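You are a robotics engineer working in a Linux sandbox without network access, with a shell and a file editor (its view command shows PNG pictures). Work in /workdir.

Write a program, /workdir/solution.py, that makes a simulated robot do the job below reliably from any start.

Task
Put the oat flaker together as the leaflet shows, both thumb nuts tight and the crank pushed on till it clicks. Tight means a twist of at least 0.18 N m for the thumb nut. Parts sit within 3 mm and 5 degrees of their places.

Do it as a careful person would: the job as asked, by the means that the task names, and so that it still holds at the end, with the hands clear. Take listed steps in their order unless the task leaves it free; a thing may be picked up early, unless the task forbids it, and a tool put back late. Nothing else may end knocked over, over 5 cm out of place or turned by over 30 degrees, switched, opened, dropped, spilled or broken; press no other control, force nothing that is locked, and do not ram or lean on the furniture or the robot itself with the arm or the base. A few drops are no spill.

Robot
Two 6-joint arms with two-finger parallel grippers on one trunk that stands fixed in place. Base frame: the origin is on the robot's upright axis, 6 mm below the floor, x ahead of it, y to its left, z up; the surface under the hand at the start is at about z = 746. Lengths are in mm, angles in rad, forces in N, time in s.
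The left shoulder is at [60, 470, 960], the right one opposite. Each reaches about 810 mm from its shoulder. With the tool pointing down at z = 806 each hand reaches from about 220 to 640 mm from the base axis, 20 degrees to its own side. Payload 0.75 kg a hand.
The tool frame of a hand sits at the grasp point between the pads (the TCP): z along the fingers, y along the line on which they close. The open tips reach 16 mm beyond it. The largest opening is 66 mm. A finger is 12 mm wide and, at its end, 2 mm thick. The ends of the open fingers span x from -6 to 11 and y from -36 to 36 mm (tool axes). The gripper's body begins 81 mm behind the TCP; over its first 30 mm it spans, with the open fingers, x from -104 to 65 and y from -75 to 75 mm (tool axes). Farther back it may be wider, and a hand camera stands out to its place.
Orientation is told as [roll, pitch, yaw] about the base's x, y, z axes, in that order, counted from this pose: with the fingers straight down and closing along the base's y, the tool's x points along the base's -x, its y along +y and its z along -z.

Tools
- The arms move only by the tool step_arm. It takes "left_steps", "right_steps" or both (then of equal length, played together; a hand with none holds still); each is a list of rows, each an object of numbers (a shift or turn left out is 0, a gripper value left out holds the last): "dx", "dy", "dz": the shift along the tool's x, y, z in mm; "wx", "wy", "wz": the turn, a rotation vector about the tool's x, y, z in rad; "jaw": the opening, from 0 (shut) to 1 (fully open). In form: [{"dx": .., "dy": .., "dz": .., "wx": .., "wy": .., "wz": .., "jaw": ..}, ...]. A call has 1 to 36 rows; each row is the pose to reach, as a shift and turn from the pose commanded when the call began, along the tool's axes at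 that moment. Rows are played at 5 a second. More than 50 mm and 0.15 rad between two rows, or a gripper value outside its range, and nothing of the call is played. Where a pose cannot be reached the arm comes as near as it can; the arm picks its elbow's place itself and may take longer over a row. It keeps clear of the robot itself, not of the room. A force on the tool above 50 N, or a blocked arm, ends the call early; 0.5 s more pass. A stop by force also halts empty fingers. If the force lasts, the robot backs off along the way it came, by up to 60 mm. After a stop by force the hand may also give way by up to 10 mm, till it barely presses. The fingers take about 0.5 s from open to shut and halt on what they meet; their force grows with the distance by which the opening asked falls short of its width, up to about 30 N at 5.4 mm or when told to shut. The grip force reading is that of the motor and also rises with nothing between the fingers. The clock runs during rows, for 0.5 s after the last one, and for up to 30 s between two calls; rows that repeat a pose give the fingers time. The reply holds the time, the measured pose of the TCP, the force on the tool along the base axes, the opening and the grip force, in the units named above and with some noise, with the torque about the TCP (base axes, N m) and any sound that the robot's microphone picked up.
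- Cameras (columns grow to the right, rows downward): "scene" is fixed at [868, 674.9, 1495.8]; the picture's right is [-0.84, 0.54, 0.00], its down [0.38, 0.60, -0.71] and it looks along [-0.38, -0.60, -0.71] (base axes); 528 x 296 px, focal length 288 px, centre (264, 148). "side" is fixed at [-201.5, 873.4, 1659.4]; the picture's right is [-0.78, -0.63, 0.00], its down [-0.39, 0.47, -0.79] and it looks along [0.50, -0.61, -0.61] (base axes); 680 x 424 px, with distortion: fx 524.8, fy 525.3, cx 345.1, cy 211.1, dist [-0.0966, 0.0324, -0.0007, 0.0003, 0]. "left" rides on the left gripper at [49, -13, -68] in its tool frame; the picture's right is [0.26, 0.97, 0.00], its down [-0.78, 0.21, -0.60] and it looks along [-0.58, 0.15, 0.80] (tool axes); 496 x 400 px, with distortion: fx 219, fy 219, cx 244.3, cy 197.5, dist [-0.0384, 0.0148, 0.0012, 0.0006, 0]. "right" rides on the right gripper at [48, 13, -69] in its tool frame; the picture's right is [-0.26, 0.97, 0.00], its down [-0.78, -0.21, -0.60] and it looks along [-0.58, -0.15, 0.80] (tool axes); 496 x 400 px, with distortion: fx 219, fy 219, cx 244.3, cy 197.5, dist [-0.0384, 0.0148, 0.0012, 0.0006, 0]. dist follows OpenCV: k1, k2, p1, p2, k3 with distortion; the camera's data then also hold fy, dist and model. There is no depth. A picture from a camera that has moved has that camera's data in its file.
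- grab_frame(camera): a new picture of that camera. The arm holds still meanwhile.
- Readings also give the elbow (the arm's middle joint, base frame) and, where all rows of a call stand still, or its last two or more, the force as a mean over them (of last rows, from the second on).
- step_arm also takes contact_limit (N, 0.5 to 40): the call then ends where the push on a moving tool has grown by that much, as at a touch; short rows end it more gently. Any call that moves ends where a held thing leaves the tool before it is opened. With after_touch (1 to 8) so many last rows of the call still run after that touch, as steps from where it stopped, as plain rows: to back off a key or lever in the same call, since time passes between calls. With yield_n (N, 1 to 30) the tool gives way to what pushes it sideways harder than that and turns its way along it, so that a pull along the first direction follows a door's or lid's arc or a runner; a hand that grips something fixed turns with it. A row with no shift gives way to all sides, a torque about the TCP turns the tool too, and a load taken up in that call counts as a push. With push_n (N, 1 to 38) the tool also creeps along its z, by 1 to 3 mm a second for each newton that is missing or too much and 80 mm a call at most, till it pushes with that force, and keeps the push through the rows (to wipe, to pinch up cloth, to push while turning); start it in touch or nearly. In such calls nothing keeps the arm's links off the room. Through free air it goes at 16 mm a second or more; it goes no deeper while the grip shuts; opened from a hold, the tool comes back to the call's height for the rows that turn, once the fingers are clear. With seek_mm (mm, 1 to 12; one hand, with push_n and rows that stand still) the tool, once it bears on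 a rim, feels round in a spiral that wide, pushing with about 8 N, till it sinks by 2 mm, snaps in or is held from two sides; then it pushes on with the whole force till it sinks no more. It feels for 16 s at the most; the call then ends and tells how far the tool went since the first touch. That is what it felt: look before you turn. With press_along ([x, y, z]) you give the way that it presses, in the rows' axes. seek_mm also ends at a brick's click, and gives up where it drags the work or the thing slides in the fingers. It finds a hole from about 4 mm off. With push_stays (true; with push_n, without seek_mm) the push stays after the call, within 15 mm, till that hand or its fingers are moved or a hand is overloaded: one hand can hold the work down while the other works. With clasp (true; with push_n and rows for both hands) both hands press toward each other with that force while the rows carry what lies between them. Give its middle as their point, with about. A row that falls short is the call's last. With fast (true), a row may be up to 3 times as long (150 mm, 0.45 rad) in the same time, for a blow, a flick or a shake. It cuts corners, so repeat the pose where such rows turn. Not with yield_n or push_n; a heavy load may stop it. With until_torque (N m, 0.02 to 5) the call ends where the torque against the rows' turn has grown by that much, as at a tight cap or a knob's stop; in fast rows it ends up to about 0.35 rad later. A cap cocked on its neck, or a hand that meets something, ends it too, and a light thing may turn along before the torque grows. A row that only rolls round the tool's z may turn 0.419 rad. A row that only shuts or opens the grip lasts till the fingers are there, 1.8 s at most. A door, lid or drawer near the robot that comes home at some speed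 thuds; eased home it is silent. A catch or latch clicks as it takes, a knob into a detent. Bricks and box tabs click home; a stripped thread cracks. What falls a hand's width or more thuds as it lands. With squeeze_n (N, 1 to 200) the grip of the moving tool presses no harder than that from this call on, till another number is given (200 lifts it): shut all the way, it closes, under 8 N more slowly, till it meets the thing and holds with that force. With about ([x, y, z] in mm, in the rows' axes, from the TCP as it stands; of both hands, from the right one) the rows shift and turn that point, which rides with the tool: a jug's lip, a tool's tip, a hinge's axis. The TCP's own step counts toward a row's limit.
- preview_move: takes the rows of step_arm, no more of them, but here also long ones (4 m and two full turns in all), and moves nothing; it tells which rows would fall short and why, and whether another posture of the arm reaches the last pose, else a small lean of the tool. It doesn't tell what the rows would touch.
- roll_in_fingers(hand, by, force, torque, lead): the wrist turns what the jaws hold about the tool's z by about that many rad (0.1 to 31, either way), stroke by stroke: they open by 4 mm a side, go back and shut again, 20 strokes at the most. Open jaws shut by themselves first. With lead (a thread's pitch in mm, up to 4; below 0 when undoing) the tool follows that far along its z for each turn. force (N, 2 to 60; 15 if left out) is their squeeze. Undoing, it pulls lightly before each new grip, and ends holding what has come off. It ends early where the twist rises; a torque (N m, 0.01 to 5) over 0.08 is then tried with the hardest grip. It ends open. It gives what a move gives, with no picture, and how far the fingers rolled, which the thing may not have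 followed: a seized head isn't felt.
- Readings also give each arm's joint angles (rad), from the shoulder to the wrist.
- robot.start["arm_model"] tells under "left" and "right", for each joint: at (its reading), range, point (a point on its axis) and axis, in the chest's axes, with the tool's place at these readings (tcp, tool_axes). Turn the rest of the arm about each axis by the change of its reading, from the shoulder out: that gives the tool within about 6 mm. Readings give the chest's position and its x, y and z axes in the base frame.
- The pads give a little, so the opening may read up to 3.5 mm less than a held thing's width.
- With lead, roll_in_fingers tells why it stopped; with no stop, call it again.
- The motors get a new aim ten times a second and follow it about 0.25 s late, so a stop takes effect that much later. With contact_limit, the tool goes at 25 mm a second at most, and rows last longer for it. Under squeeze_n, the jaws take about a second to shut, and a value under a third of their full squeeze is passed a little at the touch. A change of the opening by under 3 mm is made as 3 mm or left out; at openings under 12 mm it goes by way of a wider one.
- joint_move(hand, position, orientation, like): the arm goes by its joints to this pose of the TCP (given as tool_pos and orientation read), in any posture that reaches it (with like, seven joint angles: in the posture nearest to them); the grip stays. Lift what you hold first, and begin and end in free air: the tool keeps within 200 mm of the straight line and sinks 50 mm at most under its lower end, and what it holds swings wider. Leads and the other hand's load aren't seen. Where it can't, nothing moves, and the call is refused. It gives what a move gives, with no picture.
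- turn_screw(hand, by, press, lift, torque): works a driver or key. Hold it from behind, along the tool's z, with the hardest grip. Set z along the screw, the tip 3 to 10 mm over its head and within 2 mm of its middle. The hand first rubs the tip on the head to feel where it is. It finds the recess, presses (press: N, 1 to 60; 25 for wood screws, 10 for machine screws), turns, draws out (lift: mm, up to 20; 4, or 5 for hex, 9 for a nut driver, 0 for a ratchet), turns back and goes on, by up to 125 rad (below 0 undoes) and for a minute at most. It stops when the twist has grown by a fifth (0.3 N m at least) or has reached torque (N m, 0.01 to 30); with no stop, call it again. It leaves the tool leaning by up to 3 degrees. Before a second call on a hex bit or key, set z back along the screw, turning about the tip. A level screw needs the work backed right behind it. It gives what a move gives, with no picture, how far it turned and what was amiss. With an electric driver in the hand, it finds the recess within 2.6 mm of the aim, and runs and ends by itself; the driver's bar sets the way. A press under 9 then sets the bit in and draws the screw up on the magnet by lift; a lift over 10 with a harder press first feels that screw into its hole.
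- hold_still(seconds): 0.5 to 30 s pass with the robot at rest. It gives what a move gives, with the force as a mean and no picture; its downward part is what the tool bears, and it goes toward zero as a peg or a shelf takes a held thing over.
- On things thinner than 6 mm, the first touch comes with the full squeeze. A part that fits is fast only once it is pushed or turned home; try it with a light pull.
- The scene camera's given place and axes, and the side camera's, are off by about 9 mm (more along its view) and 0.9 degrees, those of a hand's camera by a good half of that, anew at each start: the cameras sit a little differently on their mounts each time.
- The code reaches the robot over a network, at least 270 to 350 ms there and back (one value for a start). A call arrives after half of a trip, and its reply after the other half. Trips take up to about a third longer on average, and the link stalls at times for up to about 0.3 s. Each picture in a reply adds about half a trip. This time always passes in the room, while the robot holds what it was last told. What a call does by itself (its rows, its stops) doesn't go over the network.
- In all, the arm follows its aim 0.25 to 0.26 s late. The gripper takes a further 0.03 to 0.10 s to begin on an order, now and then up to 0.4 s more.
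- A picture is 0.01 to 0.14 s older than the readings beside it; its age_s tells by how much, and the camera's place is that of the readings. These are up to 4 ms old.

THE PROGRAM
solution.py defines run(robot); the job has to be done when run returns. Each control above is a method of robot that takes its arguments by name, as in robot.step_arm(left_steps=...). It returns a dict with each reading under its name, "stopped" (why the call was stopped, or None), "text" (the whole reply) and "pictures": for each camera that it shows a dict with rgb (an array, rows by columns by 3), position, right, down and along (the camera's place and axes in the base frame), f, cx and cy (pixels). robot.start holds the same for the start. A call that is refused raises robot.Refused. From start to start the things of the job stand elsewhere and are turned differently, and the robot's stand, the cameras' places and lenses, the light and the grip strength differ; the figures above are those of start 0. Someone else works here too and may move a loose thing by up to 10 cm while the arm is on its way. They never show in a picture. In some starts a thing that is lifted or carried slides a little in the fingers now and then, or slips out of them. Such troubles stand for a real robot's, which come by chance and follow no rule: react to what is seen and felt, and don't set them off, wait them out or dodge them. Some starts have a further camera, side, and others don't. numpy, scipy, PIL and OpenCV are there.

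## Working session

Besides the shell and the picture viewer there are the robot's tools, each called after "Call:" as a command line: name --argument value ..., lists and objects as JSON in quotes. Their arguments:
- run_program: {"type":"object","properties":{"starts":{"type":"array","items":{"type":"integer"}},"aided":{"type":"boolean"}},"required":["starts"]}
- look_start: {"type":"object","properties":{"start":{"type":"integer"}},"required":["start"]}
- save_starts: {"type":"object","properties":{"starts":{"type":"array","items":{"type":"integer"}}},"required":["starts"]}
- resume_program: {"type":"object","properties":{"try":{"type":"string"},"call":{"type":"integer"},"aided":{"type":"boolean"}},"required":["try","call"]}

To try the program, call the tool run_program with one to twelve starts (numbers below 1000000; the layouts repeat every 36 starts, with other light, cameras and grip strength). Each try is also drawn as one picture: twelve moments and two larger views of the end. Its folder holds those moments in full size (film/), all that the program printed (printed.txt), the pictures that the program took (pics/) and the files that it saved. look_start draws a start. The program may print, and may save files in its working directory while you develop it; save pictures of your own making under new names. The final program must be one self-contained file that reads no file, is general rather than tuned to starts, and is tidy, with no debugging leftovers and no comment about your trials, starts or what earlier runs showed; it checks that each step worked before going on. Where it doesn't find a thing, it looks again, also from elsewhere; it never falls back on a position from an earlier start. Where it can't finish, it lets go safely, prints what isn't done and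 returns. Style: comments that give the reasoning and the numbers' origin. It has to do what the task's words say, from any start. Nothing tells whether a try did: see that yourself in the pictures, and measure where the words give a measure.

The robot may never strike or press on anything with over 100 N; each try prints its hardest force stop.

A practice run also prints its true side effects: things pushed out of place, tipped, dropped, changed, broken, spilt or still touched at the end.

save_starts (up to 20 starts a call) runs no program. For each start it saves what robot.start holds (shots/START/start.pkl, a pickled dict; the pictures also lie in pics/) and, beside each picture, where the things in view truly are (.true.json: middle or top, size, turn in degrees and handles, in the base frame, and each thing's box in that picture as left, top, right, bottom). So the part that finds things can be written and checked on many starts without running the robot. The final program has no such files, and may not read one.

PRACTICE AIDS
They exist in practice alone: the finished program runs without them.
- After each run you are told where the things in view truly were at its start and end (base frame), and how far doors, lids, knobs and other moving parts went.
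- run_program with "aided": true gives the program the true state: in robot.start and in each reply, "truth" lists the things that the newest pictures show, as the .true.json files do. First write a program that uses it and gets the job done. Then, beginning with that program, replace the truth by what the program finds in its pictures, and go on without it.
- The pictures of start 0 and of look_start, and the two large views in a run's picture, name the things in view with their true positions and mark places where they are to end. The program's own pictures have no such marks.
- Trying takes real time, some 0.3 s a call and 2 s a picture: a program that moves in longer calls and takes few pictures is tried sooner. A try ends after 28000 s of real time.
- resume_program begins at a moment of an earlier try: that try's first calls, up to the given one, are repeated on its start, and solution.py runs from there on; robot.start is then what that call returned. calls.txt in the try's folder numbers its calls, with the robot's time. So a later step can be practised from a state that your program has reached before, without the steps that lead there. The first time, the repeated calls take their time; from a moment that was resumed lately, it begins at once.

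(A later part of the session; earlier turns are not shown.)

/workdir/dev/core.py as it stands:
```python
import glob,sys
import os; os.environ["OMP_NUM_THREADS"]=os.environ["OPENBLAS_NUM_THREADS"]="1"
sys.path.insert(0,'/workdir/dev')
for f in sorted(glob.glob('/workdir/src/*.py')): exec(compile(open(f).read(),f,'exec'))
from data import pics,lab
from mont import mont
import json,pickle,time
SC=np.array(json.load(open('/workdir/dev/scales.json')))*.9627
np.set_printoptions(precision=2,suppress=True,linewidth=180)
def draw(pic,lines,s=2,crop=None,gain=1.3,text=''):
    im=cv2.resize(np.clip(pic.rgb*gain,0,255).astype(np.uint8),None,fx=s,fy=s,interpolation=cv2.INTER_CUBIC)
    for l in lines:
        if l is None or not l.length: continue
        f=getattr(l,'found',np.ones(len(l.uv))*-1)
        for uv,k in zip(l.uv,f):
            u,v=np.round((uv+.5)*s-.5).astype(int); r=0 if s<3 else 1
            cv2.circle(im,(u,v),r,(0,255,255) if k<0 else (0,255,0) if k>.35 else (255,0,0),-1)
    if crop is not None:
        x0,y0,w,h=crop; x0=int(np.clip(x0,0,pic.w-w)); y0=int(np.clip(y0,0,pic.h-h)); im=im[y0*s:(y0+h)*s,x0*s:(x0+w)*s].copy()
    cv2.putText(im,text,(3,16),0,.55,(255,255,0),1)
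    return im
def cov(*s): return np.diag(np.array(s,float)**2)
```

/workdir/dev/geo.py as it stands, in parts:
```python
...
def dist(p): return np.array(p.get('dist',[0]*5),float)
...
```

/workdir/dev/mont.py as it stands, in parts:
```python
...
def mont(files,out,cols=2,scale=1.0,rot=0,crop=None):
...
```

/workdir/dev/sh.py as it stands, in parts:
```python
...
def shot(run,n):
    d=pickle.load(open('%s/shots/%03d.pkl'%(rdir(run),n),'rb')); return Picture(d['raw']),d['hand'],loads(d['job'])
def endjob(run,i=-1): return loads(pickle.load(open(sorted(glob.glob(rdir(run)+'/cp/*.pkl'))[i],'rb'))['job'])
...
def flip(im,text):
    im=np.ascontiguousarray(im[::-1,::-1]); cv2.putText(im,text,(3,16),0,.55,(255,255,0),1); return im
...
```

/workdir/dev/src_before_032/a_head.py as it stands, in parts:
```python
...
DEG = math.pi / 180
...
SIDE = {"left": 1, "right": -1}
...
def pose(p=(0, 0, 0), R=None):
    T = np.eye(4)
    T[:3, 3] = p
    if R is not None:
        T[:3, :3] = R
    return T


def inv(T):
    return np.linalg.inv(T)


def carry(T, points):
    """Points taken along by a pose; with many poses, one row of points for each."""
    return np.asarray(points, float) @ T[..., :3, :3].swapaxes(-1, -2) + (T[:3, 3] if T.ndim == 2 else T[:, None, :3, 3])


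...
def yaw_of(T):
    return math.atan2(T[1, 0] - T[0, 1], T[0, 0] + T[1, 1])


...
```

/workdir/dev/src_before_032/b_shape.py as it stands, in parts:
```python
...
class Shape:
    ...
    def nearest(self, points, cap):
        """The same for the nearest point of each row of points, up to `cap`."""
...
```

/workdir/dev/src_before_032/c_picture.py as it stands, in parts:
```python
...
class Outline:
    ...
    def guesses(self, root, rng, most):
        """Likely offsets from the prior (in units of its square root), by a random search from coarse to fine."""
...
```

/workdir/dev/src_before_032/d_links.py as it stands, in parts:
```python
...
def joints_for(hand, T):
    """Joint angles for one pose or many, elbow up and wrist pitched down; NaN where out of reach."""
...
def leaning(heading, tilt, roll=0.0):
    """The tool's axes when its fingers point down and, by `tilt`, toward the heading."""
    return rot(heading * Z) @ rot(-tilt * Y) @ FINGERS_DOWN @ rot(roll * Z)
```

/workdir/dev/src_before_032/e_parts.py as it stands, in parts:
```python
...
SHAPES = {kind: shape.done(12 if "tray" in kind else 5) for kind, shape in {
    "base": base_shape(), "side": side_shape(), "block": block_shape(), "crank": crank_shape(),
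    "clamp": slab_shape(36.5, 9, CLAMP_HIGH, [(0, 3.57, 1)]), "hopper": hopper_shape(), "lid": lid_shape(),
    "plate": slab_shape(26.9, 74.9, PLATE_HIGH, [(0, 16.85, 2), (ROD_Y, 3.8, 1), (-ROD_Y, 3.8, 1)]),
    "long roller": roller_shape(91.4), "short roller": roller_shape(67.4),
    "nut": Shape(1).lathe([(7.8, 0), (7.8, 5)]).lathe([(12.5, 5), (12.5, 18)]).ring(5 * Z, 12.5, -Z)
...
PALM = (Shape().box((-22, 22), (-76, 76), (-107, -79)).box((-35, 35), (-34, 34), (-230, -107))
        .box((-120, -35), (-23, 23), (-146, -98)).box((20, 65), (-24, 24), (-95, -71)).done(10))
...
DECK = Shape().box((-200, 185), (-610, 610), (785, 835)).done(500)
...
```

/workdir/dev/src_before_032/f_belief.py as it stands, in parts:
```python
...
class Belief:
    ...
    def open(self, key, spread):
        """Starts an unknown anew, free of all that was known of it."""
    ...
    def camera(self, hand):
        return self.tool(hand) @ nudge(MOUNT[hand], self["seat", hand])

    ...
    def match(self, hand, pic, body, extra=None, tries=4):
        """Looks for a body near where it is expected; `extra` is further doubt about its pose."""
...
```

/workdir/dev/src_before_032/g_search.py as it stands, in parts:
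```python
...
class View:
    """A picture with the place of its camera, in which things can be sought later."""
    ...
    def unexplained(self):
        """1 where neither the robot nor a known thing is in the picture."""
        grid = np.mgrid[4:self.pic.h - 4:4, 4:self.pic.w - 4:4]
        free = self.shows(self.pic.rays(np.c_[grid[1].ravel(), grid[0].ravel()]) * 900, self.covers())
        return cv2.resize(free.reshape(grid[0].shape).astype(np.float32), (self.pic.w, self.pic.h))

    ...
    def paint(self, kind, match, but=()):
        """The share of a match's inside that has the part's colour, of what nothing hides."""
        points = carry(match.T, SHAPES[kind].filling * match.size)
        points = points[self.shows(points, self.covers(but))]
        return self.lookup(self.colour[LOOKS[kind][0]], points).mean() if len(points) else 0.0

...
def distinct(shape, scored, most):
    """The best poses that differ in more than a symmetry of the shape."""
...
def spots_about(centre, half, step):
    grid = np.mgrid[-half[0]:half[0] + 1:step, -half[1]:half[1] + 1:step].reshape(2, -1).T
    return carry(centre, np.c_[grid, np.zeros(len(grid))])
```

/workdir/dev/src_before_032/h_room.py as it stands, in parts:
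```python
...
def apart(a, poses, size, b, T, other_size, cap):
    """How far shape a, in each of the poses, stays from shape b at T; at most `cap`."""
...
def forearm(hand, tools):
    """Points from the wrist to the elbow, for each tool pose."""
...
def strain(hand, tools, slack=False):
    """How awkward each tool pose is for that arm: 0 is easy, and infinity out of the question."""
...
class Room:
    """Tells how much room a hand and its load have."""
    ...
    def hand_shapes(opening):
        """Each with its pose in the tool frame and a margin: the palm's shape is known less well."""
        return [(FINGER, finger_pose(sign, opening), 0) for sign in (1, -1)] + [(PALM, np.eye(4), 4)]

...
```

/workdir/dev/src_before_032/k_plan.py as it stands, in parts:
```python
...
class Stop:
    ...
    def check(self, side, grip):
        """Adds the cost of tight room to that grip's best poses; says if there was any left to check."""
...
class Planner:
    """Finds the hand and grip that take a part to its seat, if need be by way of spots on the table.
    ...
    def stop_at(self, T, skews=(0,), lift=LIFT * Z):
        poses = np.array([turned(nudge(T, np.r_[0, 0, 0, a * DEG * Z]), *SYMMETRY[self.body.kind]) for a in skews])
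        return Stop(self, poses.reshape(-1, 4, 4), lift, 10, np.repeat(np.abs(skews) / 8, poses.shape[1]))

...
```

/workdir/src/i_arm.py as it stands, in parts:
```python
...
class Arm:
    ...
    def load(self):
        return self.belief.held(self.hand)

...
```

```bash
cd /workdir/dev; cat > t33.py <<'E'
from sh import *
import re
d=json.load(open('../runs/032_start2/probe.json')); rows=[]
for e in d:
    m=re.search(r"\(row (\d+): the arm would meet the robot's body; short by ([\d.]+)",e['text'])
    if not m or int(m[1])<6: continue
    x=400-10*(int(m[1])-5)+min(10,float(m[2])); T=pose((x,e['y'],e['z']),np.array(e['R']))
    g=[apart(s,(T@U)[None],1,DECK,np.eye(4),1,200)[0] for s,U,_ in Room.hand_shapes(e['jaw']*66)]
    pts=carry(T,PALM.bones); dist=DECK.nearest(pts[:,None],200); i=dist.argmin()
    fa=DECK.nearest(forearm(e['h'],T[None]),300)[0]
    rows.append((SIDE[e['h']]*e['y'],e['z'],x,min(g[:2]),g[2],*PALM.bones[i],*pts[i],fa))
rows=np.array(rows); pickle.dump(rows,open('probe_rows.pkl','wb')); np.set_printoptions(precision=0,suppress=True)
m=np.minimum(rows[:,3],rows[:,4])
for lo,hi in ((-60,100),(100,250),(250,380),(380,560),(560,620),(620,720)):
    for zs in ((765,800),(850,850),(900,960)):
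        k=(rows[:,0]>=lo)&(rows[:,0]<hi)&(rows[:,1]>=zs[0])&(rows[:,1]<=zs[1])
        f=k&(rows[:,3]<rows[:,4]); p=k&~f
        print(lo,hi,zs,'finger',f.sum(),np.percentile(m[f],[0,50,100]) if f.any() else '','palm',p.sum(),np.percentile(m[p],[0,50,100]) if p.any() else '')
E
python t33.py
```

```text
-60 100 (765, 800) finger 9 [-10.  -5.   4.] palm 10 [-19.  -7.   3.]
-60 100 (850, 850) finger 2 [-2. -2. -1.] palm 0 
-60 100 (900, 960) finger 0  palm 0 
100 250 (765, 800) finger 11 [-11.  -7.   3.] palm 7 [-13.  -7.   8.]
100 250 (850, 850) finger 8 [-5. -1.  9.] palm 0 
100 250 (900, 960) finger 0  palm 0 
250 380 (765, 800) finger 7 [-9.  2.  5.] palm 13 [-18.  -5.   8.]
250 380 (850, 850) finger 7 [-9. -4.  8.] palm 0 
250 380 (900, 960) finger 1 [43. 43. 43.] palm 0 
380 560 (765, 800) finger 51 [-10.  -3.  32.] palm 54 [-20.  -1.  53.]
380 560 (850, 850) finger 30 [-2. 10. 18.] palm 0 
380 560 (900, 960) finger 31 [ 42.  47. 107.] palm 0 
560 620 (765, 800) finger 28 [-14.  -5.  10.] palm 12 [-16.  -0.   9.]
560 620 (850, 850) finger 16 [-5.  0. 10.] palm 0 
560 620 (900, 960) finger 5 [43. 47. 48.] palm 0 
620 720 (765, 800) finger 15 [-11.  -4.   9.] palm 2 [-15. -12. -10.]
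620 720 (850, 850) finger 3 [-2.  1.  8.] palm 0 
620 720 (900, 960) finger 0  palm 0 
```

```bash
cd /workdir/dev; cat > t34.py <<'E'
from sh import *
import re
from scipy.optimize import least_squares
d=json.load(open('../runs/032_start2/probe.json')); P=[]
for e in d:
    m=re.search(r"\(row (\d+): the arm would meet the robot's body; short by ([\d.]+)",e['text'])
    if not m or int(m[1])<6 or float(m[2])>12: continue
    x=400-10*(int(m[1])-5)+min(10,float(m[2])); T=pose((x,e['y'],e['z']),np.array(e['R'])); s=SIDE[e['h']]
    P.append([carry(T@U,sh.bones)*[1,s,1] for sh,U,_ in Room.hand_shapes(66 if len(sys.argv)>1 else e['jaw']*66)]+[T,e['h']])
F=np.array([np.r_[p[0],p[1]] for p in P]); Q=np.array([p[2] for p in P])
def box(p,lo,hi):
    q=np.maximum(lo-p,p-hi); return (np.linalg.norm(np.maximum(q,0),axis=-1)+np.minimum(q.max(-1),0)).min(1)
def parts(v):
    x,z0,z1,y1,px,pw,mp=v
    return np.array([box(A,np.array(lo),np.array(hi))-m for A,m in ((F,0),(Q,mp)) for lo,hi in (([-200,-y1,z0],[x,y1,z1]),([-200,470-pw,800],[px,470+pw,1000]))])
r=least_squares(lambda v: parts(v).min(0),[185,785,835,610,150,90,0],loss='soft_l1',f_scale=3,diff_step=None,x_scale=5)
print(len(P),r.x); g=parts(r.x); w=g.argmin(0); 
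for k in range(4): print(k,(w==k).sum(),np.percentile(g.min(0)[w==k],[0,10,50,90,100]) if (w==k).any() else '')
for i in np.argsort(-g.min(0))[:8]: print(P[i][3][:3,3].round(),P[i][3][:3,2],g[:,i].round(),joints_for(P[i][4],P[i][3]))
E
python t34.py; python t34.py open
```

```text
302 [  178.07 -1861.44   848.55   603.18   145.6     46.82    -5.93]
0 135 [-11.23  -5.59  -0.82  11.59  25.13]
1 18 [-36.95 -28.65 -10.25  15.76  22.55]
2 108 [-15.65  -7.14  -0.08   6.28  18.05]
3 41 [-23.93 -16.83   0.77  14.69  21.49]
[ 248. -536.  800.] [ 0.03 -0.13 -0.99] [25. 59. 30. 29.] [-0.22 -0.05  2.7  -0.28  0.44 -1.47]
[ 150. -379.  900.] [-0.03 -0.52 -0.86] [30. 23. 85. 26.] [ 1.11 -0.23  2.51 -0.21  1.38  1.11]
[ 168. -386.  900.] [-0.5  -0.26 -0.83] [ 32.  22. 103.  40.] [ 0.58 -0.12  2.42  0.05  1.44  0.77]
[264. 541. 765.] [-0.03  0.04 -1.  ] [56. 89. 23. 21.] [ 0.29  0.18  2.6   0.12  0.39 -2.79]
[160. 578. 900.] [ 0.21 -0.33 -0.92] [ 34.  28. 119.  21.] [ 1.25 -0.4   2.59 -0.33  1.22 -1.15]
[ 280. -493.  765.] [-0.01 -0.09 -1.  ] [ 73. 106.  18.  20.] [-0.02  0.19  2.59 -0.23  0.39 -2.83]
[ 214. -619.  765.] [-0.49  0.22 -0.84] [ 16. 103.  36. 100.] [-0.65  0.46  2.23 -0.14  1.01 -1.37]
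[164. 530. 900.] [-0.17 -0.16 -0.97] [ 33.  33. 116.  16.] [ 0.58 -0.5   2.62 -0.04  1.24  3.05]
302 [258.07 840.54 840.96 627.57 118.95  48.4    0.03]
0 173 [-0.2  -0.18 -0.06  0.43  1.34]
1 14 [-30.19 -18.66  -7.97  15.44  30.11]
2 89 [-0.24 -0.22 -0.13  0.1   0.66]
3 26 [-20.74 -15.07   1.67  13.54  36.64]
[190. 497. 900.] [-0.38 -0.14 -0.91] [ 40.  39. 113.  37.] [ 0.26 -0.27  2.5  -0.04  1.34 -0.32]
[ 168. -386.  900.] [-0.5  -0.26 -0.83] [32. 30. 87. 56.] [ 0.58 -0.12  2.42  0.05  1.44  0.77]
[ 199. -522.  900.] [-0.21 -0.04 -0.98] [ 37.  24. 125.  19.] [-0.24 -0.41  2.56 -0.1   1.19 -1.43]
[ 150. -379.  900.] [-0.03 -0.52 -0.86] [27. 16. 86. 27.] [ 1.11 -0.23  2.51 -0.21  1.38  1.11]
[ 204. -504.  900.] [ 0.04  0.42 -0.91] [ 38.  15. 102.  21.] [-0.71 -0.4   2.61  0.37  1.22  0.35]
[ 218. -461.  900.] [ 0.25  0.49 -0.84] [27. 23. 82. 14.] [-0.69 -0.52  2.75  0.63  1.14 -0.19]
[ 204. -482.  900.] [-0.09 -0.02 -1.  ] [ 40.  23. 128.  13.] [-0.06 -0.52  2.62 -0.02  1.13 -1.38]
[160. 578. 900.] [ 0.21 -0.33 -0.92] [ 38.  18. 112.  13.] [ 1.25 -0.4   2.59 -0.33  1.22 -1.15]
```

```bash
cd /workdir; head -20 runs/031_start14/log.txt | cut -c1-200; grep "NOROUTE q" runs/031_start14/log.txt | head -3; grep -c NOROUTE runs/031_start14/log.txt; cat runs/031_start14/printed.txt
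```

```text
   3    6.8   move right v42 to [ 378.6  -79.7 1071.3] err [-1.4  0.3  1.3] [ 0.3 -0.3 -0.3] w 66.0 F [-2.8, -3.3, -1.9]
   4    6.8 PIC 0 right
   4    6.8    NOROUTE 2 nan
   4    6.8    NOROUTE q [ 0.97  0.31  1.15 -0.22  1.4   0.69] [0.98  nan  nan  nan  nan  nan]
   5   10.8   move right v42 to [ 339.1 -374.3 1069.7] err [-0.9  1.7 -0.3] [ 0.1 -0.1  0.2] w 66.0 F [7.0, 3.7, 3.9]
   5   10.8 size 0.96
   5   10.8 left zero [0. 0. 0. 0. 0. 0.] give [0. 0. 0. 0. 0. 0.] seat [0. 0. 0. 0. 0. 0.] learnt [0. 0. 0. 0. 0. 0. 0. 0. 0. 0. 0. 0.]
   5   10.8 right zero [ 0. -0.  0.  0.  0.  0.] give [0. 0. 0. 0. 0. 0.] seat [ 0.43 -0.08  5.51 -1.12 -2.83  6.19] learnt [-3.  2. -3.  1.  1. -0. -2.  4. -2. -0.  1. -1.]
   5   10.8 CHECKPOINT end cpu 1
   4    6.8    NOROUTE q [ 0.97  0.31  1.15 -0.22  1.4   0.69] [0.98  nan  nan  nan  nan  nan]
2
the right arm finds no clear way
Not fitted: cup, left side, right side, left block, right block, short roller, long roller, left clamp, right clamp, plate, left nut, right nut, hopper, lid, crank, brush
```

```bash
cd /workdir/dev; RAW=1 python - <<'E'
from sh import *
ims=[]
for r in (14,22,0):
    pic,hand,job=shot('031_start%d'%r,0); ims.append(flip(draw(pic,[],1),str(r)))
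    view=View(job.belief,'right',pic)
    rough = view.guesses("base", np.eye(4), spots_about(pose((490, -60, 760)), (200, 240), 8), np.arange(-24, 25, 6) * DEG, view.unexplained())
    P = np.diag(np.square((12, 12, 20, .05, .05, .06)))
    for T in distinct(SHAPES["base"], rough, 6)[:3]:
        m=view.match(SHAPES['base'],T,P); print(r,T[:3,3],'%.2f %.2f %.2f'%(m.share,m.seen,view.paint('base',m)),(view.camera@m.T)[:3,3])
mont(ims,'m.png',3)
for p in ((380,-80),(420,-10),(330,-190),(300,-60),(450,-150),(300,-130),(340,-20),(400,-200),(260,-200)): print(p,strain('right',pose((*p,1070),leaning(.3,20*DEG))))
E
```

```text
14 [ 418. -108.  760.] 0.66 0.57 0.95 [ 421.21 -109.19  752.08]
14 [ 650. -268.  760.] 0.17 0.93 0.34 [ 663.29 -257.86  750.61]
14 [ 682. -236.  760.] 0.16 0.93 0.36 [ 673.37 -252.95  736.61]
22 [ 466. -196.  760.] 0.71 0.80 1.00 [ 457.96 -191.27  768.95]
22 [ 442. -204.  760.] 0.12 0.73 0.99 [ 444.01 -205.29  752.07]
22 [642. 180. 760.] 0.14 0.60 0.60 [642.79 178.92 757.73]
0 [586. -12. 760.] 0.66 1.00 0.99 [581.31 -11.32 762.23]
0 [586.  12. 760.] 0.66 1.00 0.99 [583.09 -10.81 759.92]
0 [602. -20. 760.] 0.14 1.00 0.84 [586.82 -10.57 757.05]
(380, -80) 0.004687089061207879
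(420, -10) inf
(330, -190) 0.004203912152573171
(300, -60) 0.006934813881284485
(450, -150) 0.0023016804505380443
(300, -130) 0.0061804201747023444
(340, -20) 0.006259775007105556
(400, -200) 0.0023436570458295063
(260, -200) 0.2512879628938565
```

View /workdir/dev/m.png

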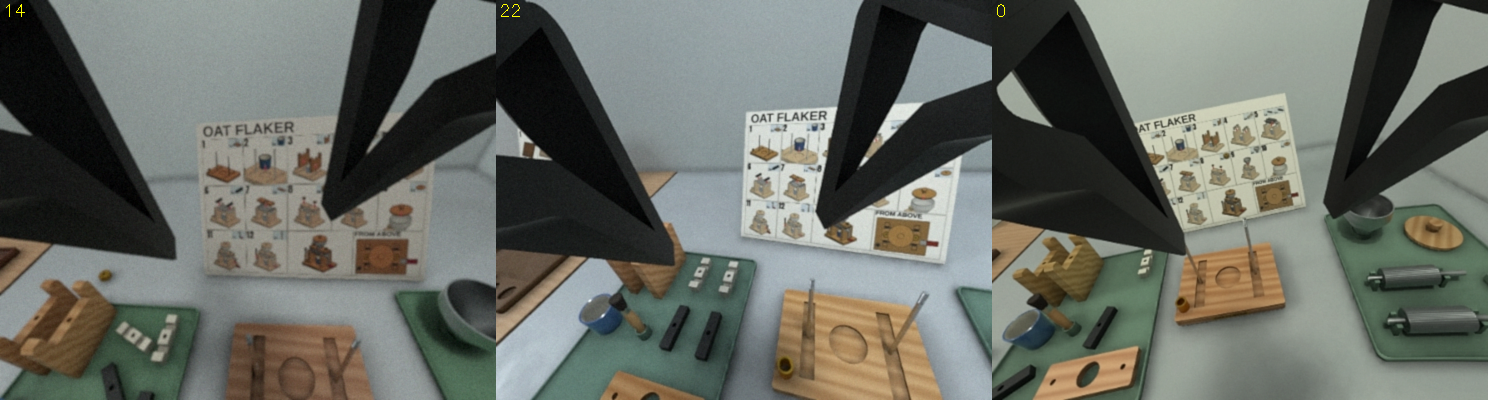

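```bash
cd /workdir/dev; cat > moved.py <<'E'
import re,sys,numpy as np
for r in sys.argv[1:]:
    known={}; out=[]; held=0
    for l in open(f'/workdir/runs/{r}/log.txt'):
        if 'CHECKPOINT' in l: held=0
        if re.search(r'grip \w+ 0.0',l): held=1
        m=re.search(r'^ *(\d+).*TRUTH ([a-z ]+) \[(\S+), (\S+), (\S+)\] yaw (\S+) tilt (\S+) \[(\S+),',l)
        if m and not held and float(m[8])<770:
            p=np.array([float(m[3]),float(m[4])]); k=known.setdefault(m[2],[])
            if all(np.linalg.norm(p-q[1])>12 for q in k): k.append((m[1],p,m[6],m[7]))
    two=('flaker side','bearing block','bearing clamp','thumb nut')
    print(r,[(n,[(a,b.astype(int).tolist(),c,d) for a,b,c,d in k]) for n,k in known.items() if len(k)>(1+(n in two))*(1+(n in('flaker side','flake cup')))])
E
python moved.py $(cd ../runs; ls -d 031_* | grep -v start6) | cut -c1-420; cat > t35.py <<'E'
from sh import *
for run,kind in (('031_start0','block'),('031_start3','block'),('031_start8','nut'),('031_start10','nut'),('031_start22','crank')):
    job=endjob(run); S=job.scout
    for b in S.loose:
        if b.kind!=kind: continue
        P=Planner(S,b); a=P.stop_at(b.T,(0, 8, -8, 16, -16, 24, -24) if kind=='block' else (0,))
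        pre=np.isfinite(a.costs).sum((1,2))
        for side in (0,1):
            for i in range(len(P.grips)):
                while a.check(side,i): pass
        print(run,kind,b.T[:3,3].round(),'yaw %.0f'%(yaw_of(b.T)/DEG),'local',carry(inv(job.room.frame),b.T[:3,3]).round(),'reach',pre,'room',np.isfinite(a.costs).sum((1,2)),a.costs.min((1,2)))
E
python t35.py
```

```text
031_start0 [('bearing block', [('205', [622, 467], '112.00', '0'), ('205', [625, 205], '-81.00', '0'), ('230', [664, 522], '111.00', '0')])]
031_start10 [('bearing block', [('152', [517, 237], '-77.00', '0'), ('152', [536, 192], '-60.00', '0'), ('192', [337, 28], '150.00', '0')]), ('bearing clamp', [('274', [417, 214], '-77.00', '0'), ('274', [431, 155], '-77.00', '0'), ('313', [361, -69], '59.00', '0')]), ('thumb nut', [('362', [233, 207], '146.00', '0'), ('362', [230, 313], '-22.00', '24'), ('481', [508, -45], '116.00', '0')])]
031_start14 []
031_start2 [('bearing block', [('190', [552, 128], '-99.00', '0'), ('190', [462, 73], '-117.00', '0'), ('233', [308, -11], '-150.00', '0')]), ('bearing clamp', [('300', [468, 147], '-86.00', '0'), ('300', [413, 25], '82.00', '0'), ('346', [310, -10], '31.00', '0')]), ('thumb nut', [('392', [450, 329], '22.00', '0'), ('392', [590, 306], '-150.00', '0'), ('527', [311, -10], '-121.00', '0')])]
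031_start20 [('bearing block', [('188', [407, 527], '-89.00', '0'), ('188', [497, 366], '-108.00', '0'), ('235', [335, 80], '0.00', '0')])]
031_start21 [('bearing block', [('162', [587, 270], '83.00', '0'), ('162', [616, 186], '-68.00', '0'), ('204', [421, 53], '1.00', '0')]), ('bearing clamp', [('275', [496, 258], '-87.00', '0'), ('275', [487, 350], '-108.00', '0'), ('323', [424, 2], '90.00', '0')]), ('crank', [('734', [514, -438], '12.00', '90'), ('780', [428, -52], '-28.00', '90')])]
031_start22 [('bearing block', [('192', [593, 68], '-103.00', '0'), ('192', [578, 5], '-103.00', '0'), ('211', [338, -50], '-180.00', '0'), ('254', [312, -146], '-150.00', '0')]), ('bearing clamp', [('324', [488, 93], '-103.00', '0'), ('324', [548, 34], '-102.00', '0'), ('326', [570, 35], '-102.00', '0'), ('349', [336, -51], '-89.00', '0'), ('395', [328, -100], '-180.00', '0')]), ('thumb nut', [('445', [706, 234], '-
031_start25 [('bearing block', [('196', [632, 178], '-89.00', '0'), ('196', [634, 115], '-89.00', '0'), ('212', [416, -53], '-120.00', '0')]), ('bearing clamp', [('327', [396, 278], '-30.00', '0'), ('327', [519, 118], '86.00', '0'), ('344', [414, -1], '0.00', '0')]), ('thumb nut', [('431', [350, 114], '119.00', '0'), ('431', [570, 355], '164.00', '24'), ('565', [414, -1], '12.00', '0')])]
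031_start3 [('bearing block', [('184', [658, 166], '0.00', '0'), ('184', [428, 187], '91.00', '0'), ('201', [359, -15], '60.00', '0'), ('232', [651, 141], '-44.00', '0')])]
031_start32 [('bearing block', [('194', [533, 34], '-101.00', '0'), ('194', [521, -28], '-101.00', '0'), ('239', [301, -112], '179.00', '0')]), ('thumb nut', [('387', [640, 234], '-102.00', '0'), ('387', [312, 196], '-66.00', '7'), ('544', [311, -62], '154.00', '0')])]
031_start8 [('bearing block', [('154', [508, 492], '103.00', '0'), ('154', [570, 203], '-75.00', '0'), ('196', [374, 99], '-60.00', '0')]), ('bearing clamp', [('331', [536, 270], '-44.00', '0'), ('331', [473, 198], '-73.00', '0'), ('373', [384, 51], '180.00', '0')]), ('thumb nut', [('425', [292, 323], '-70.00', '6'), ('425', [310, 449], '-76.00', '0'), ('573', [543, -132], '-65.00', '180')])]
031_start0 block [664. 523. 764.] yaw -28 local [148. 497.  -4.] reach [672   0] room [155   0] [0.3 inf]
031_start3 block [652. 145. 729.] yaw 47 local [154. 255. -24.] reach [0 0] room [0 0] [inf inf]
031_start8 nut [ 548. -133.  761.] yaw 141 local [ -15. -160.   -7.] reach [  0 800] room [0 0] [inf inf]
031_start10 nut [ 728. -122.  741.] yaw 86 local [ 208. -183.  -17.] reach [0 0] room [0 0] [inf inf]
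031_start22 crank [ 209. -505.  752.] yaw -14 local [-160. -374.   -8.] reach [ 0 97] room [0 0] [inf inf]
```

```bash
cd /workdir; awk '/CHECKPOINT attempt right block/{c++} c>=1&&c<=2' runs/031_start0/log.txt | grep -v "match [acd-z]\|match base\|move" | cut -c1-170 | head -30; echo; awk '/CHECKPOINT attempt right block/{c++} c>=1&&c<=2' runs/031_start3/log.txt | grep -v "match [acd-z]\|match base" | cut -c1-170 | head -30
```

```text
 228  527.4 CHECKPOINT attempt right block cpu 42
 228  527.4 TAKE block left cost 4.1 tilt 6 w 17.1 spot [425.  49. 746.]
 230  536.0 PIC 58 left
 230  536.0   TRUTH bearing block [664.0, 522.0, 756.0] yaw 111.00 tilt 0 [746.0, 765.0]
 230  536.0   TRUTH bearing block [563.0, 65.0, 854.0] yaw -84.00 tilt 0 [844.0, 863.0]
 230  536.0   match block share 0.03 len 460 seen 0.93 sur 0.5 [0.26 0.24 0.05] [-0.01 -0.05 -0.03]
 230  536.0   match block share 0.03 len 435 seen 0.88 sur 1.8 [ 0.29 -0.2  -1.41] [-4.84 -0.92 -3.7 ]
 230  536.0 FORGET block
 230  536.0 TROUBLE things are not where they were
 230  536.0 CHECKPOINT attempt right block cpu 43
 232  542.8 PIC 59 left
 232  542.8   TRUTH bearing block [664.0, 522.0, 756.0] yaw 111.00 tilt 0 [746.0, 765.0]
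 232  542.8   TRUTH bearing block [563.0, 65.0, 854.0] yaw -84.00 tilt 0 [844.0, 863.0]
 234  546.5 PIC 60 left
 234  546.5   TRUTH bearing block [664.0, 522.0, 756.0] yaw 111.00 tilt 0 [746.0, 765.0]
 234  546.5   TRUTH bearing block [563.0, 65.0, 854.0] yaw -84.00 tilt 0 [844.0, 863.0]
 234  546.5   sighting block 0.93 w2.0 p0.99 [664. 524. 746.]
 234  546.5   sighting block 0.97 w2.0 p0.97 [664. 523. 764.]
 234  546.5   sighting block 0.48 w1.0 p0.76 [448. 710. 757.]
 234  546.5   sighting block 0.67 w2.0 p0.99 [659. 532. 756.]
 234  546.5   sighting block 0.53 w0.9 p0.99 [459. 757. 755.]
 234  546.5   sighting block 0.77 w2.0 p0.98 [668. 536. 752.]
 234  546.5 TROUBLE no grip takes a block to its place

 221  516.8 CHECKPOINT attempt right block cpu 49
 221  516.8 TAKE block left cost 10.8 tilt 37 w 16.9 spot [ 358. -111.  731.]
 222  521.5   move right v42 to [ 341.3 -375.5 1072.1] err [1.3 0.5 2.1] [ 0.3 -0.1  0.1] w 32.5 F [6.6, 3.6, 4.4]
 223  526.6   move left v42 to [644.1 222.7 803.8] err [1.8 1.7 2.9] [ 0.2 -0.2  0.2] w 27.0 F [3.2, -0.4, 3.9]
 224  526.6 PIC 65 left
 224  526.6   TRUTH bearing block [658.0, 166.0, 740.0] yaw 0.00 tilt 0 [730.0, 749.0]
 224  526.6   TRUTH bearing block [498.0, -61.0, 837.0] yaw 90.00 tilt 0 [827.0, 846.0]
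 224  526.6   match block share 0.68 len 427 seen 0.96 sur 0.9 [0.08 0.03 1.08] [-0.24 -0.48 -0.03]
 225  530.1   move left v6 to [644.2 210.  769.7] err [-0.6 -0.8 -0.6] [0.2 0.1 0. ] w 27.0 F [-16.9, 4.0, 5.6]
 226  530.1 PIC 66 left
 226  530.1   TRUTH bearing block [658.0, 166.0, 740.0] yaw 0.00 tilt 0 [730.0, 749.0]
 226  530.1   TRUTH bearing block [498.0, -61.0, 837.0] yaw 90.00 tilt 0 [827.0, 846.0]
 226  530.1   match block share 0.67 len 542 seen 0.94 sur 0.7 [0.28 0.19 0.29] [ 0.07 -0.    0.02]
 227  533.0   move left v6 to [647.1 203.9 750.2] err [ 0.3 -0.1  0.6] [-0.  -0.2 -0.1] w 27.0 F [-11.6, 3.0, 4.8]
 228  534.6   grip left 0.0 -> 0.0
 228  534.6 TROUBLE the fingers closed to 0 mm on the block
 229  536.2   grip left 10.0 -> 10.0
 230  539.4   move left v6 to [640.9 220.7 801.5] err [-1.4 -0.  -0.9] [ 0.1  0.1 -0.1] w 10.0 F [18.7, -4.6, -6.4]
 230  539.4 CHECKPOINT attempt right block cpu 50
 230  539.4 TAKE block left cost 10.7 tilt 38 w 16.9 spot [ 358. -111.  731.]
 231  541.0   move left v42 to [641.8 222.  802.1] err [0.2 1.1 0.4] [ 0.3 -0.1  0.1] w 31.0 F [-17.4, 3.9, 2.3]
 232  541.0 PIC 67 left
 232  541.0   TRUTH bearing block [651.0, 141.0, 740.0] yaw -44.00 tilt 0 [730.0, 749.0]
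 232  541.0   TRUTH bearing block [498.0, -61.0, 837.0] yaw 90.00 tilt 0 [827.0, 846.0]
 232  541.0   match block share 0.07 len 440 seen 0.96 sur 1.7 [ 0.66  0.52 -0.29] [ 3.9   0.32 -5.89]
 232  541.0   match block share 0.07 len 442 seen 0.95 sur 1.4 [ 0.37  0.78 -0.03] [ 4.74  2.8  -6.09]
 232  541.0 FORGET block
 232  541.0 TROUBLE things are not where they were
```

```bash
cd /workdir/dev; python - <<'E'
from sh import *
for n in (2,21):
    job=endjob('031_start%d'%n,0); th={}
    for f in glob.glob('../shots/%d/pics/*.true.json'%n):
        for t in json.load(open(f))['things']: th[t['name'],tuple(t['centre'])]=t
    print(job.belief.size,SC[n])
    for b in job.belief.bodies:
        c=carry(b.T,b.shape.middle*job.belief.size); t=min(th.values(),key=lambda t:np.linalg.norm(c-t['centre']))
        print(b.kind,c.round(),'x',b.T[:3,0],'y',b.T[:3,1],'|',*((t['name'],np.round(c-t['centre']),t['yaw']) if np.linalg.norm(c-t['centre'])<20 else ()))
cnt=[]
for n in range(36):
    th={(t['name'],tuple(t['centre'])) for f in glob.glob('../shots/%d/pics/*.true.json'%n) for t in json.load(open(f))['things']}
    cnt.append(len(th))
print(cnt)
E
```

```text
0.9480024059344303 0.953856016627728
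base [ 438. -137.  818.] x [ 0.99 -0.16 -0.  ] y [ 0.16  0.99 -0.  ] |
right tray [ 359. -474.  752.] x [ 0.98 -0.2   0.01] y [0.2  0.98 0.  ] |
lid [ 446. -533.  759.] x [ 1.   -0.01  0.  ] y [0.01 1.   0.01] | hopper lid [ 8.  1. -4.] 10.0
hopper [ 472. -388.  786.] x [ 1.    0.   -0.01] y [-0.  1.  0.] | hopper [6. 3. 1.] -8.0
long roller [ 323. -434.  766.] x [ 0.98 -0.2  -0.  ] y [0.2  0.98 0.01] | long roller [5. 2. 1.] 168.0
short roller [ 256. -409.  765.] x [-0.98  0.2   0.  ] y [-0.2  -0.98 -0.01] | short roller [ 6.  1. -0.] 168.0
crank [ 257. -545.  755.] x [-0.02 -0.01  1.  ] y [0.19 0.98 0.01] | crank [ 5.  2. -0.] -12.0
left tray [464. 171. 755.] x [ 0.99 -0.16  0.  ] y [0.16 0.99 0.  ] |
side [558. 194. 796.] x [-0.99  0.15  0.01] y [-0.15 -0.99  0.02] | flaker side [ 6. -1. -3.] -99.0
side [569. 251. 794.] x [ 0.99 -0.16 -0.01] y [ 0.16  0.99 -0.01] | flaker side [ 8. -0. -5.] -99.0
plate [350. 141. 749.] x [ 0.99 -0.16 -0.  ] y [ 0.16  0.99 -0.  ] | top plate [ 6.  1. -2.] -99.0
cup [456. 259. 766.] x [ 0.99 -0.1   0.03] y [ 0.1   0.99 -0.03] | flake cup [ 7.  0. -3.] -99.0
clamp [474. 146. 748.] x [1.   0.05 0.01] y [-0.05  1.   -0.02] | bearing clamp [ 7. -0. -4.] -87.0
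clamp [418.  24. 743.] x [-0.99  0.16 -0.01] y [-0.16 -0.99  0.01] | bearing clamp [ 5. -1. -4.] 82.0
block [558. 126. 750.] x [-0.99  0.16 -0.02] y [-0.16 -0.99  0.  ] | bearing block [ 6. -1. -4.] -99.0
block [468.  72. 749.] x [-0.88  0.47 -0.07] y [-0.47 -0.88  0.01] | bearing block [ 6. -1. -5.] -117.0
nut [597. 305. 745.] x [ 1.    0.   -0.06] y [-0.    1.   -0.02] | thumb nut [ 7. -1. -3.] -150.0
nut [456. 330. 746.] x [1.   0.   0.01] y [-0.    1.   -0.01] | thumb nut [ 6.  1. -2.] 22.0
brush [442. 194. 798.] x [ 1.    0.   -0.01] y [-0.    1.   -0.02] | flaker brush [ 6. -1. -2.] -99.0
0.9283878598976713 0.9302478009492507
base [564.  14. 809.] x [ 0.99  0.1  -0.  ] y [-0.1   0.99 -0.  ] |
right tray [ 576. -329.  742.] x [0.98 0.21 0.  ] y [-0.21  0.98 -0.  ] |
lid [ 655. -400.  749.] x [ 1.    0.01 -0.02] y [-0.    1.    0.02] | hopper lid [ 1.  5. -7.] -60.0
hopper [ 621. -277.  776.] x [ 1.   -0.01  0.  ] y [ 0.01  1.   -0.  ] | hopper [-3.  7. -2.] 16.0
long roller [ 526. -310.  761.] x [0.98 0.19 0.  ] y [-0.19  0.98 -0.02] | long roller [-4.  3.  2.] -168.0
short roller [ 458. -310.  754.] x [-0.98 -0.22  0.01] y [ 0.22 -0.98 -0.  ] | short roller [-2.  6. -5.] -168.0
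crank [ 512. -433.  746.] x [-0.01  0.06  1.  ] y [-0.22  0.97 -0.06] | crank [-2.  5. -2.] 12.0
left tray [504. 284. 749.] x [1.   0.04 0.  ] y [-0.04  1.    0.  ] |
side [589. 380. 789.] x [ 1.    0.03 -0.  ] y [-0.03  1.    0.  ] | flaker side [ 5. -3. -3.] -87.0
side [592. 324. 789.] x [1.   0.01 0.  ] y [-0.01  1.    0.01] | flaker side [ 6. -3. -3.] -87.0
plate [401. 233. 745.] x [ 1.    0.03 -0.01] y [-0.03  1.   -0.  ] | top plate [ 3. -2. -0.] -87.0
clamp [500. 255. 744.] x [ 1.    0.04 -0.01] y [-0.04  1.   -0.01] | bearing clamp [ 4. -3. -2.] -87.0
clamp [492. 347. 743.] x [ 0.95 -0.31 -0.02] y [0.31 0.95 0.01] | bearing clamp [ 5. -3. -3.] -108.0
block [591. 266. 746.] x [-0.99  0.13  0.  ] y [-0.13 -0.99 -0.02] | bearing block [ 4. -4. -1.] 83.0
block [619. 182. 746.] x [ 0.93  0.36 -0.  ] y [-0.36  0.93 -0.02] | bearing block [ 3. -4. -1.] -68.0
nut [633. 470. 740.] x [ 1.   -0.   -0.04] y [-0.    1.   -0.03] | thumb nut [ 5. -4. -2.] -11.0
nut [509. 469. 740.] x [ 0.49 -0.87  0.07] y [0.87 0.49 0.03] | thumb nut [ 6. -2. -2.] -178.0
brush [480. 304. 789.] x [ 1.   -0.01 -0.01] y [ 0.01  1.   -0.03] | flaker brush [ 5. -2. -3.] -87.0
cup [397. 389. 765.] x [ 1.   -0.02  0.  ] y [0.02 0.98 0.19] | flake cup [ 5. -1. -1.] 39.0
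[16, 16, 16, 16, 16, 16, 16, 16, 16, 16, 16, 16, 16, 16, 16, 16, 16, 16, 16, 16, 16, 16, 16, 16, 16, 16, 16, 16, 16, 16, 16, 16, 16, 16, 16, 16]
```

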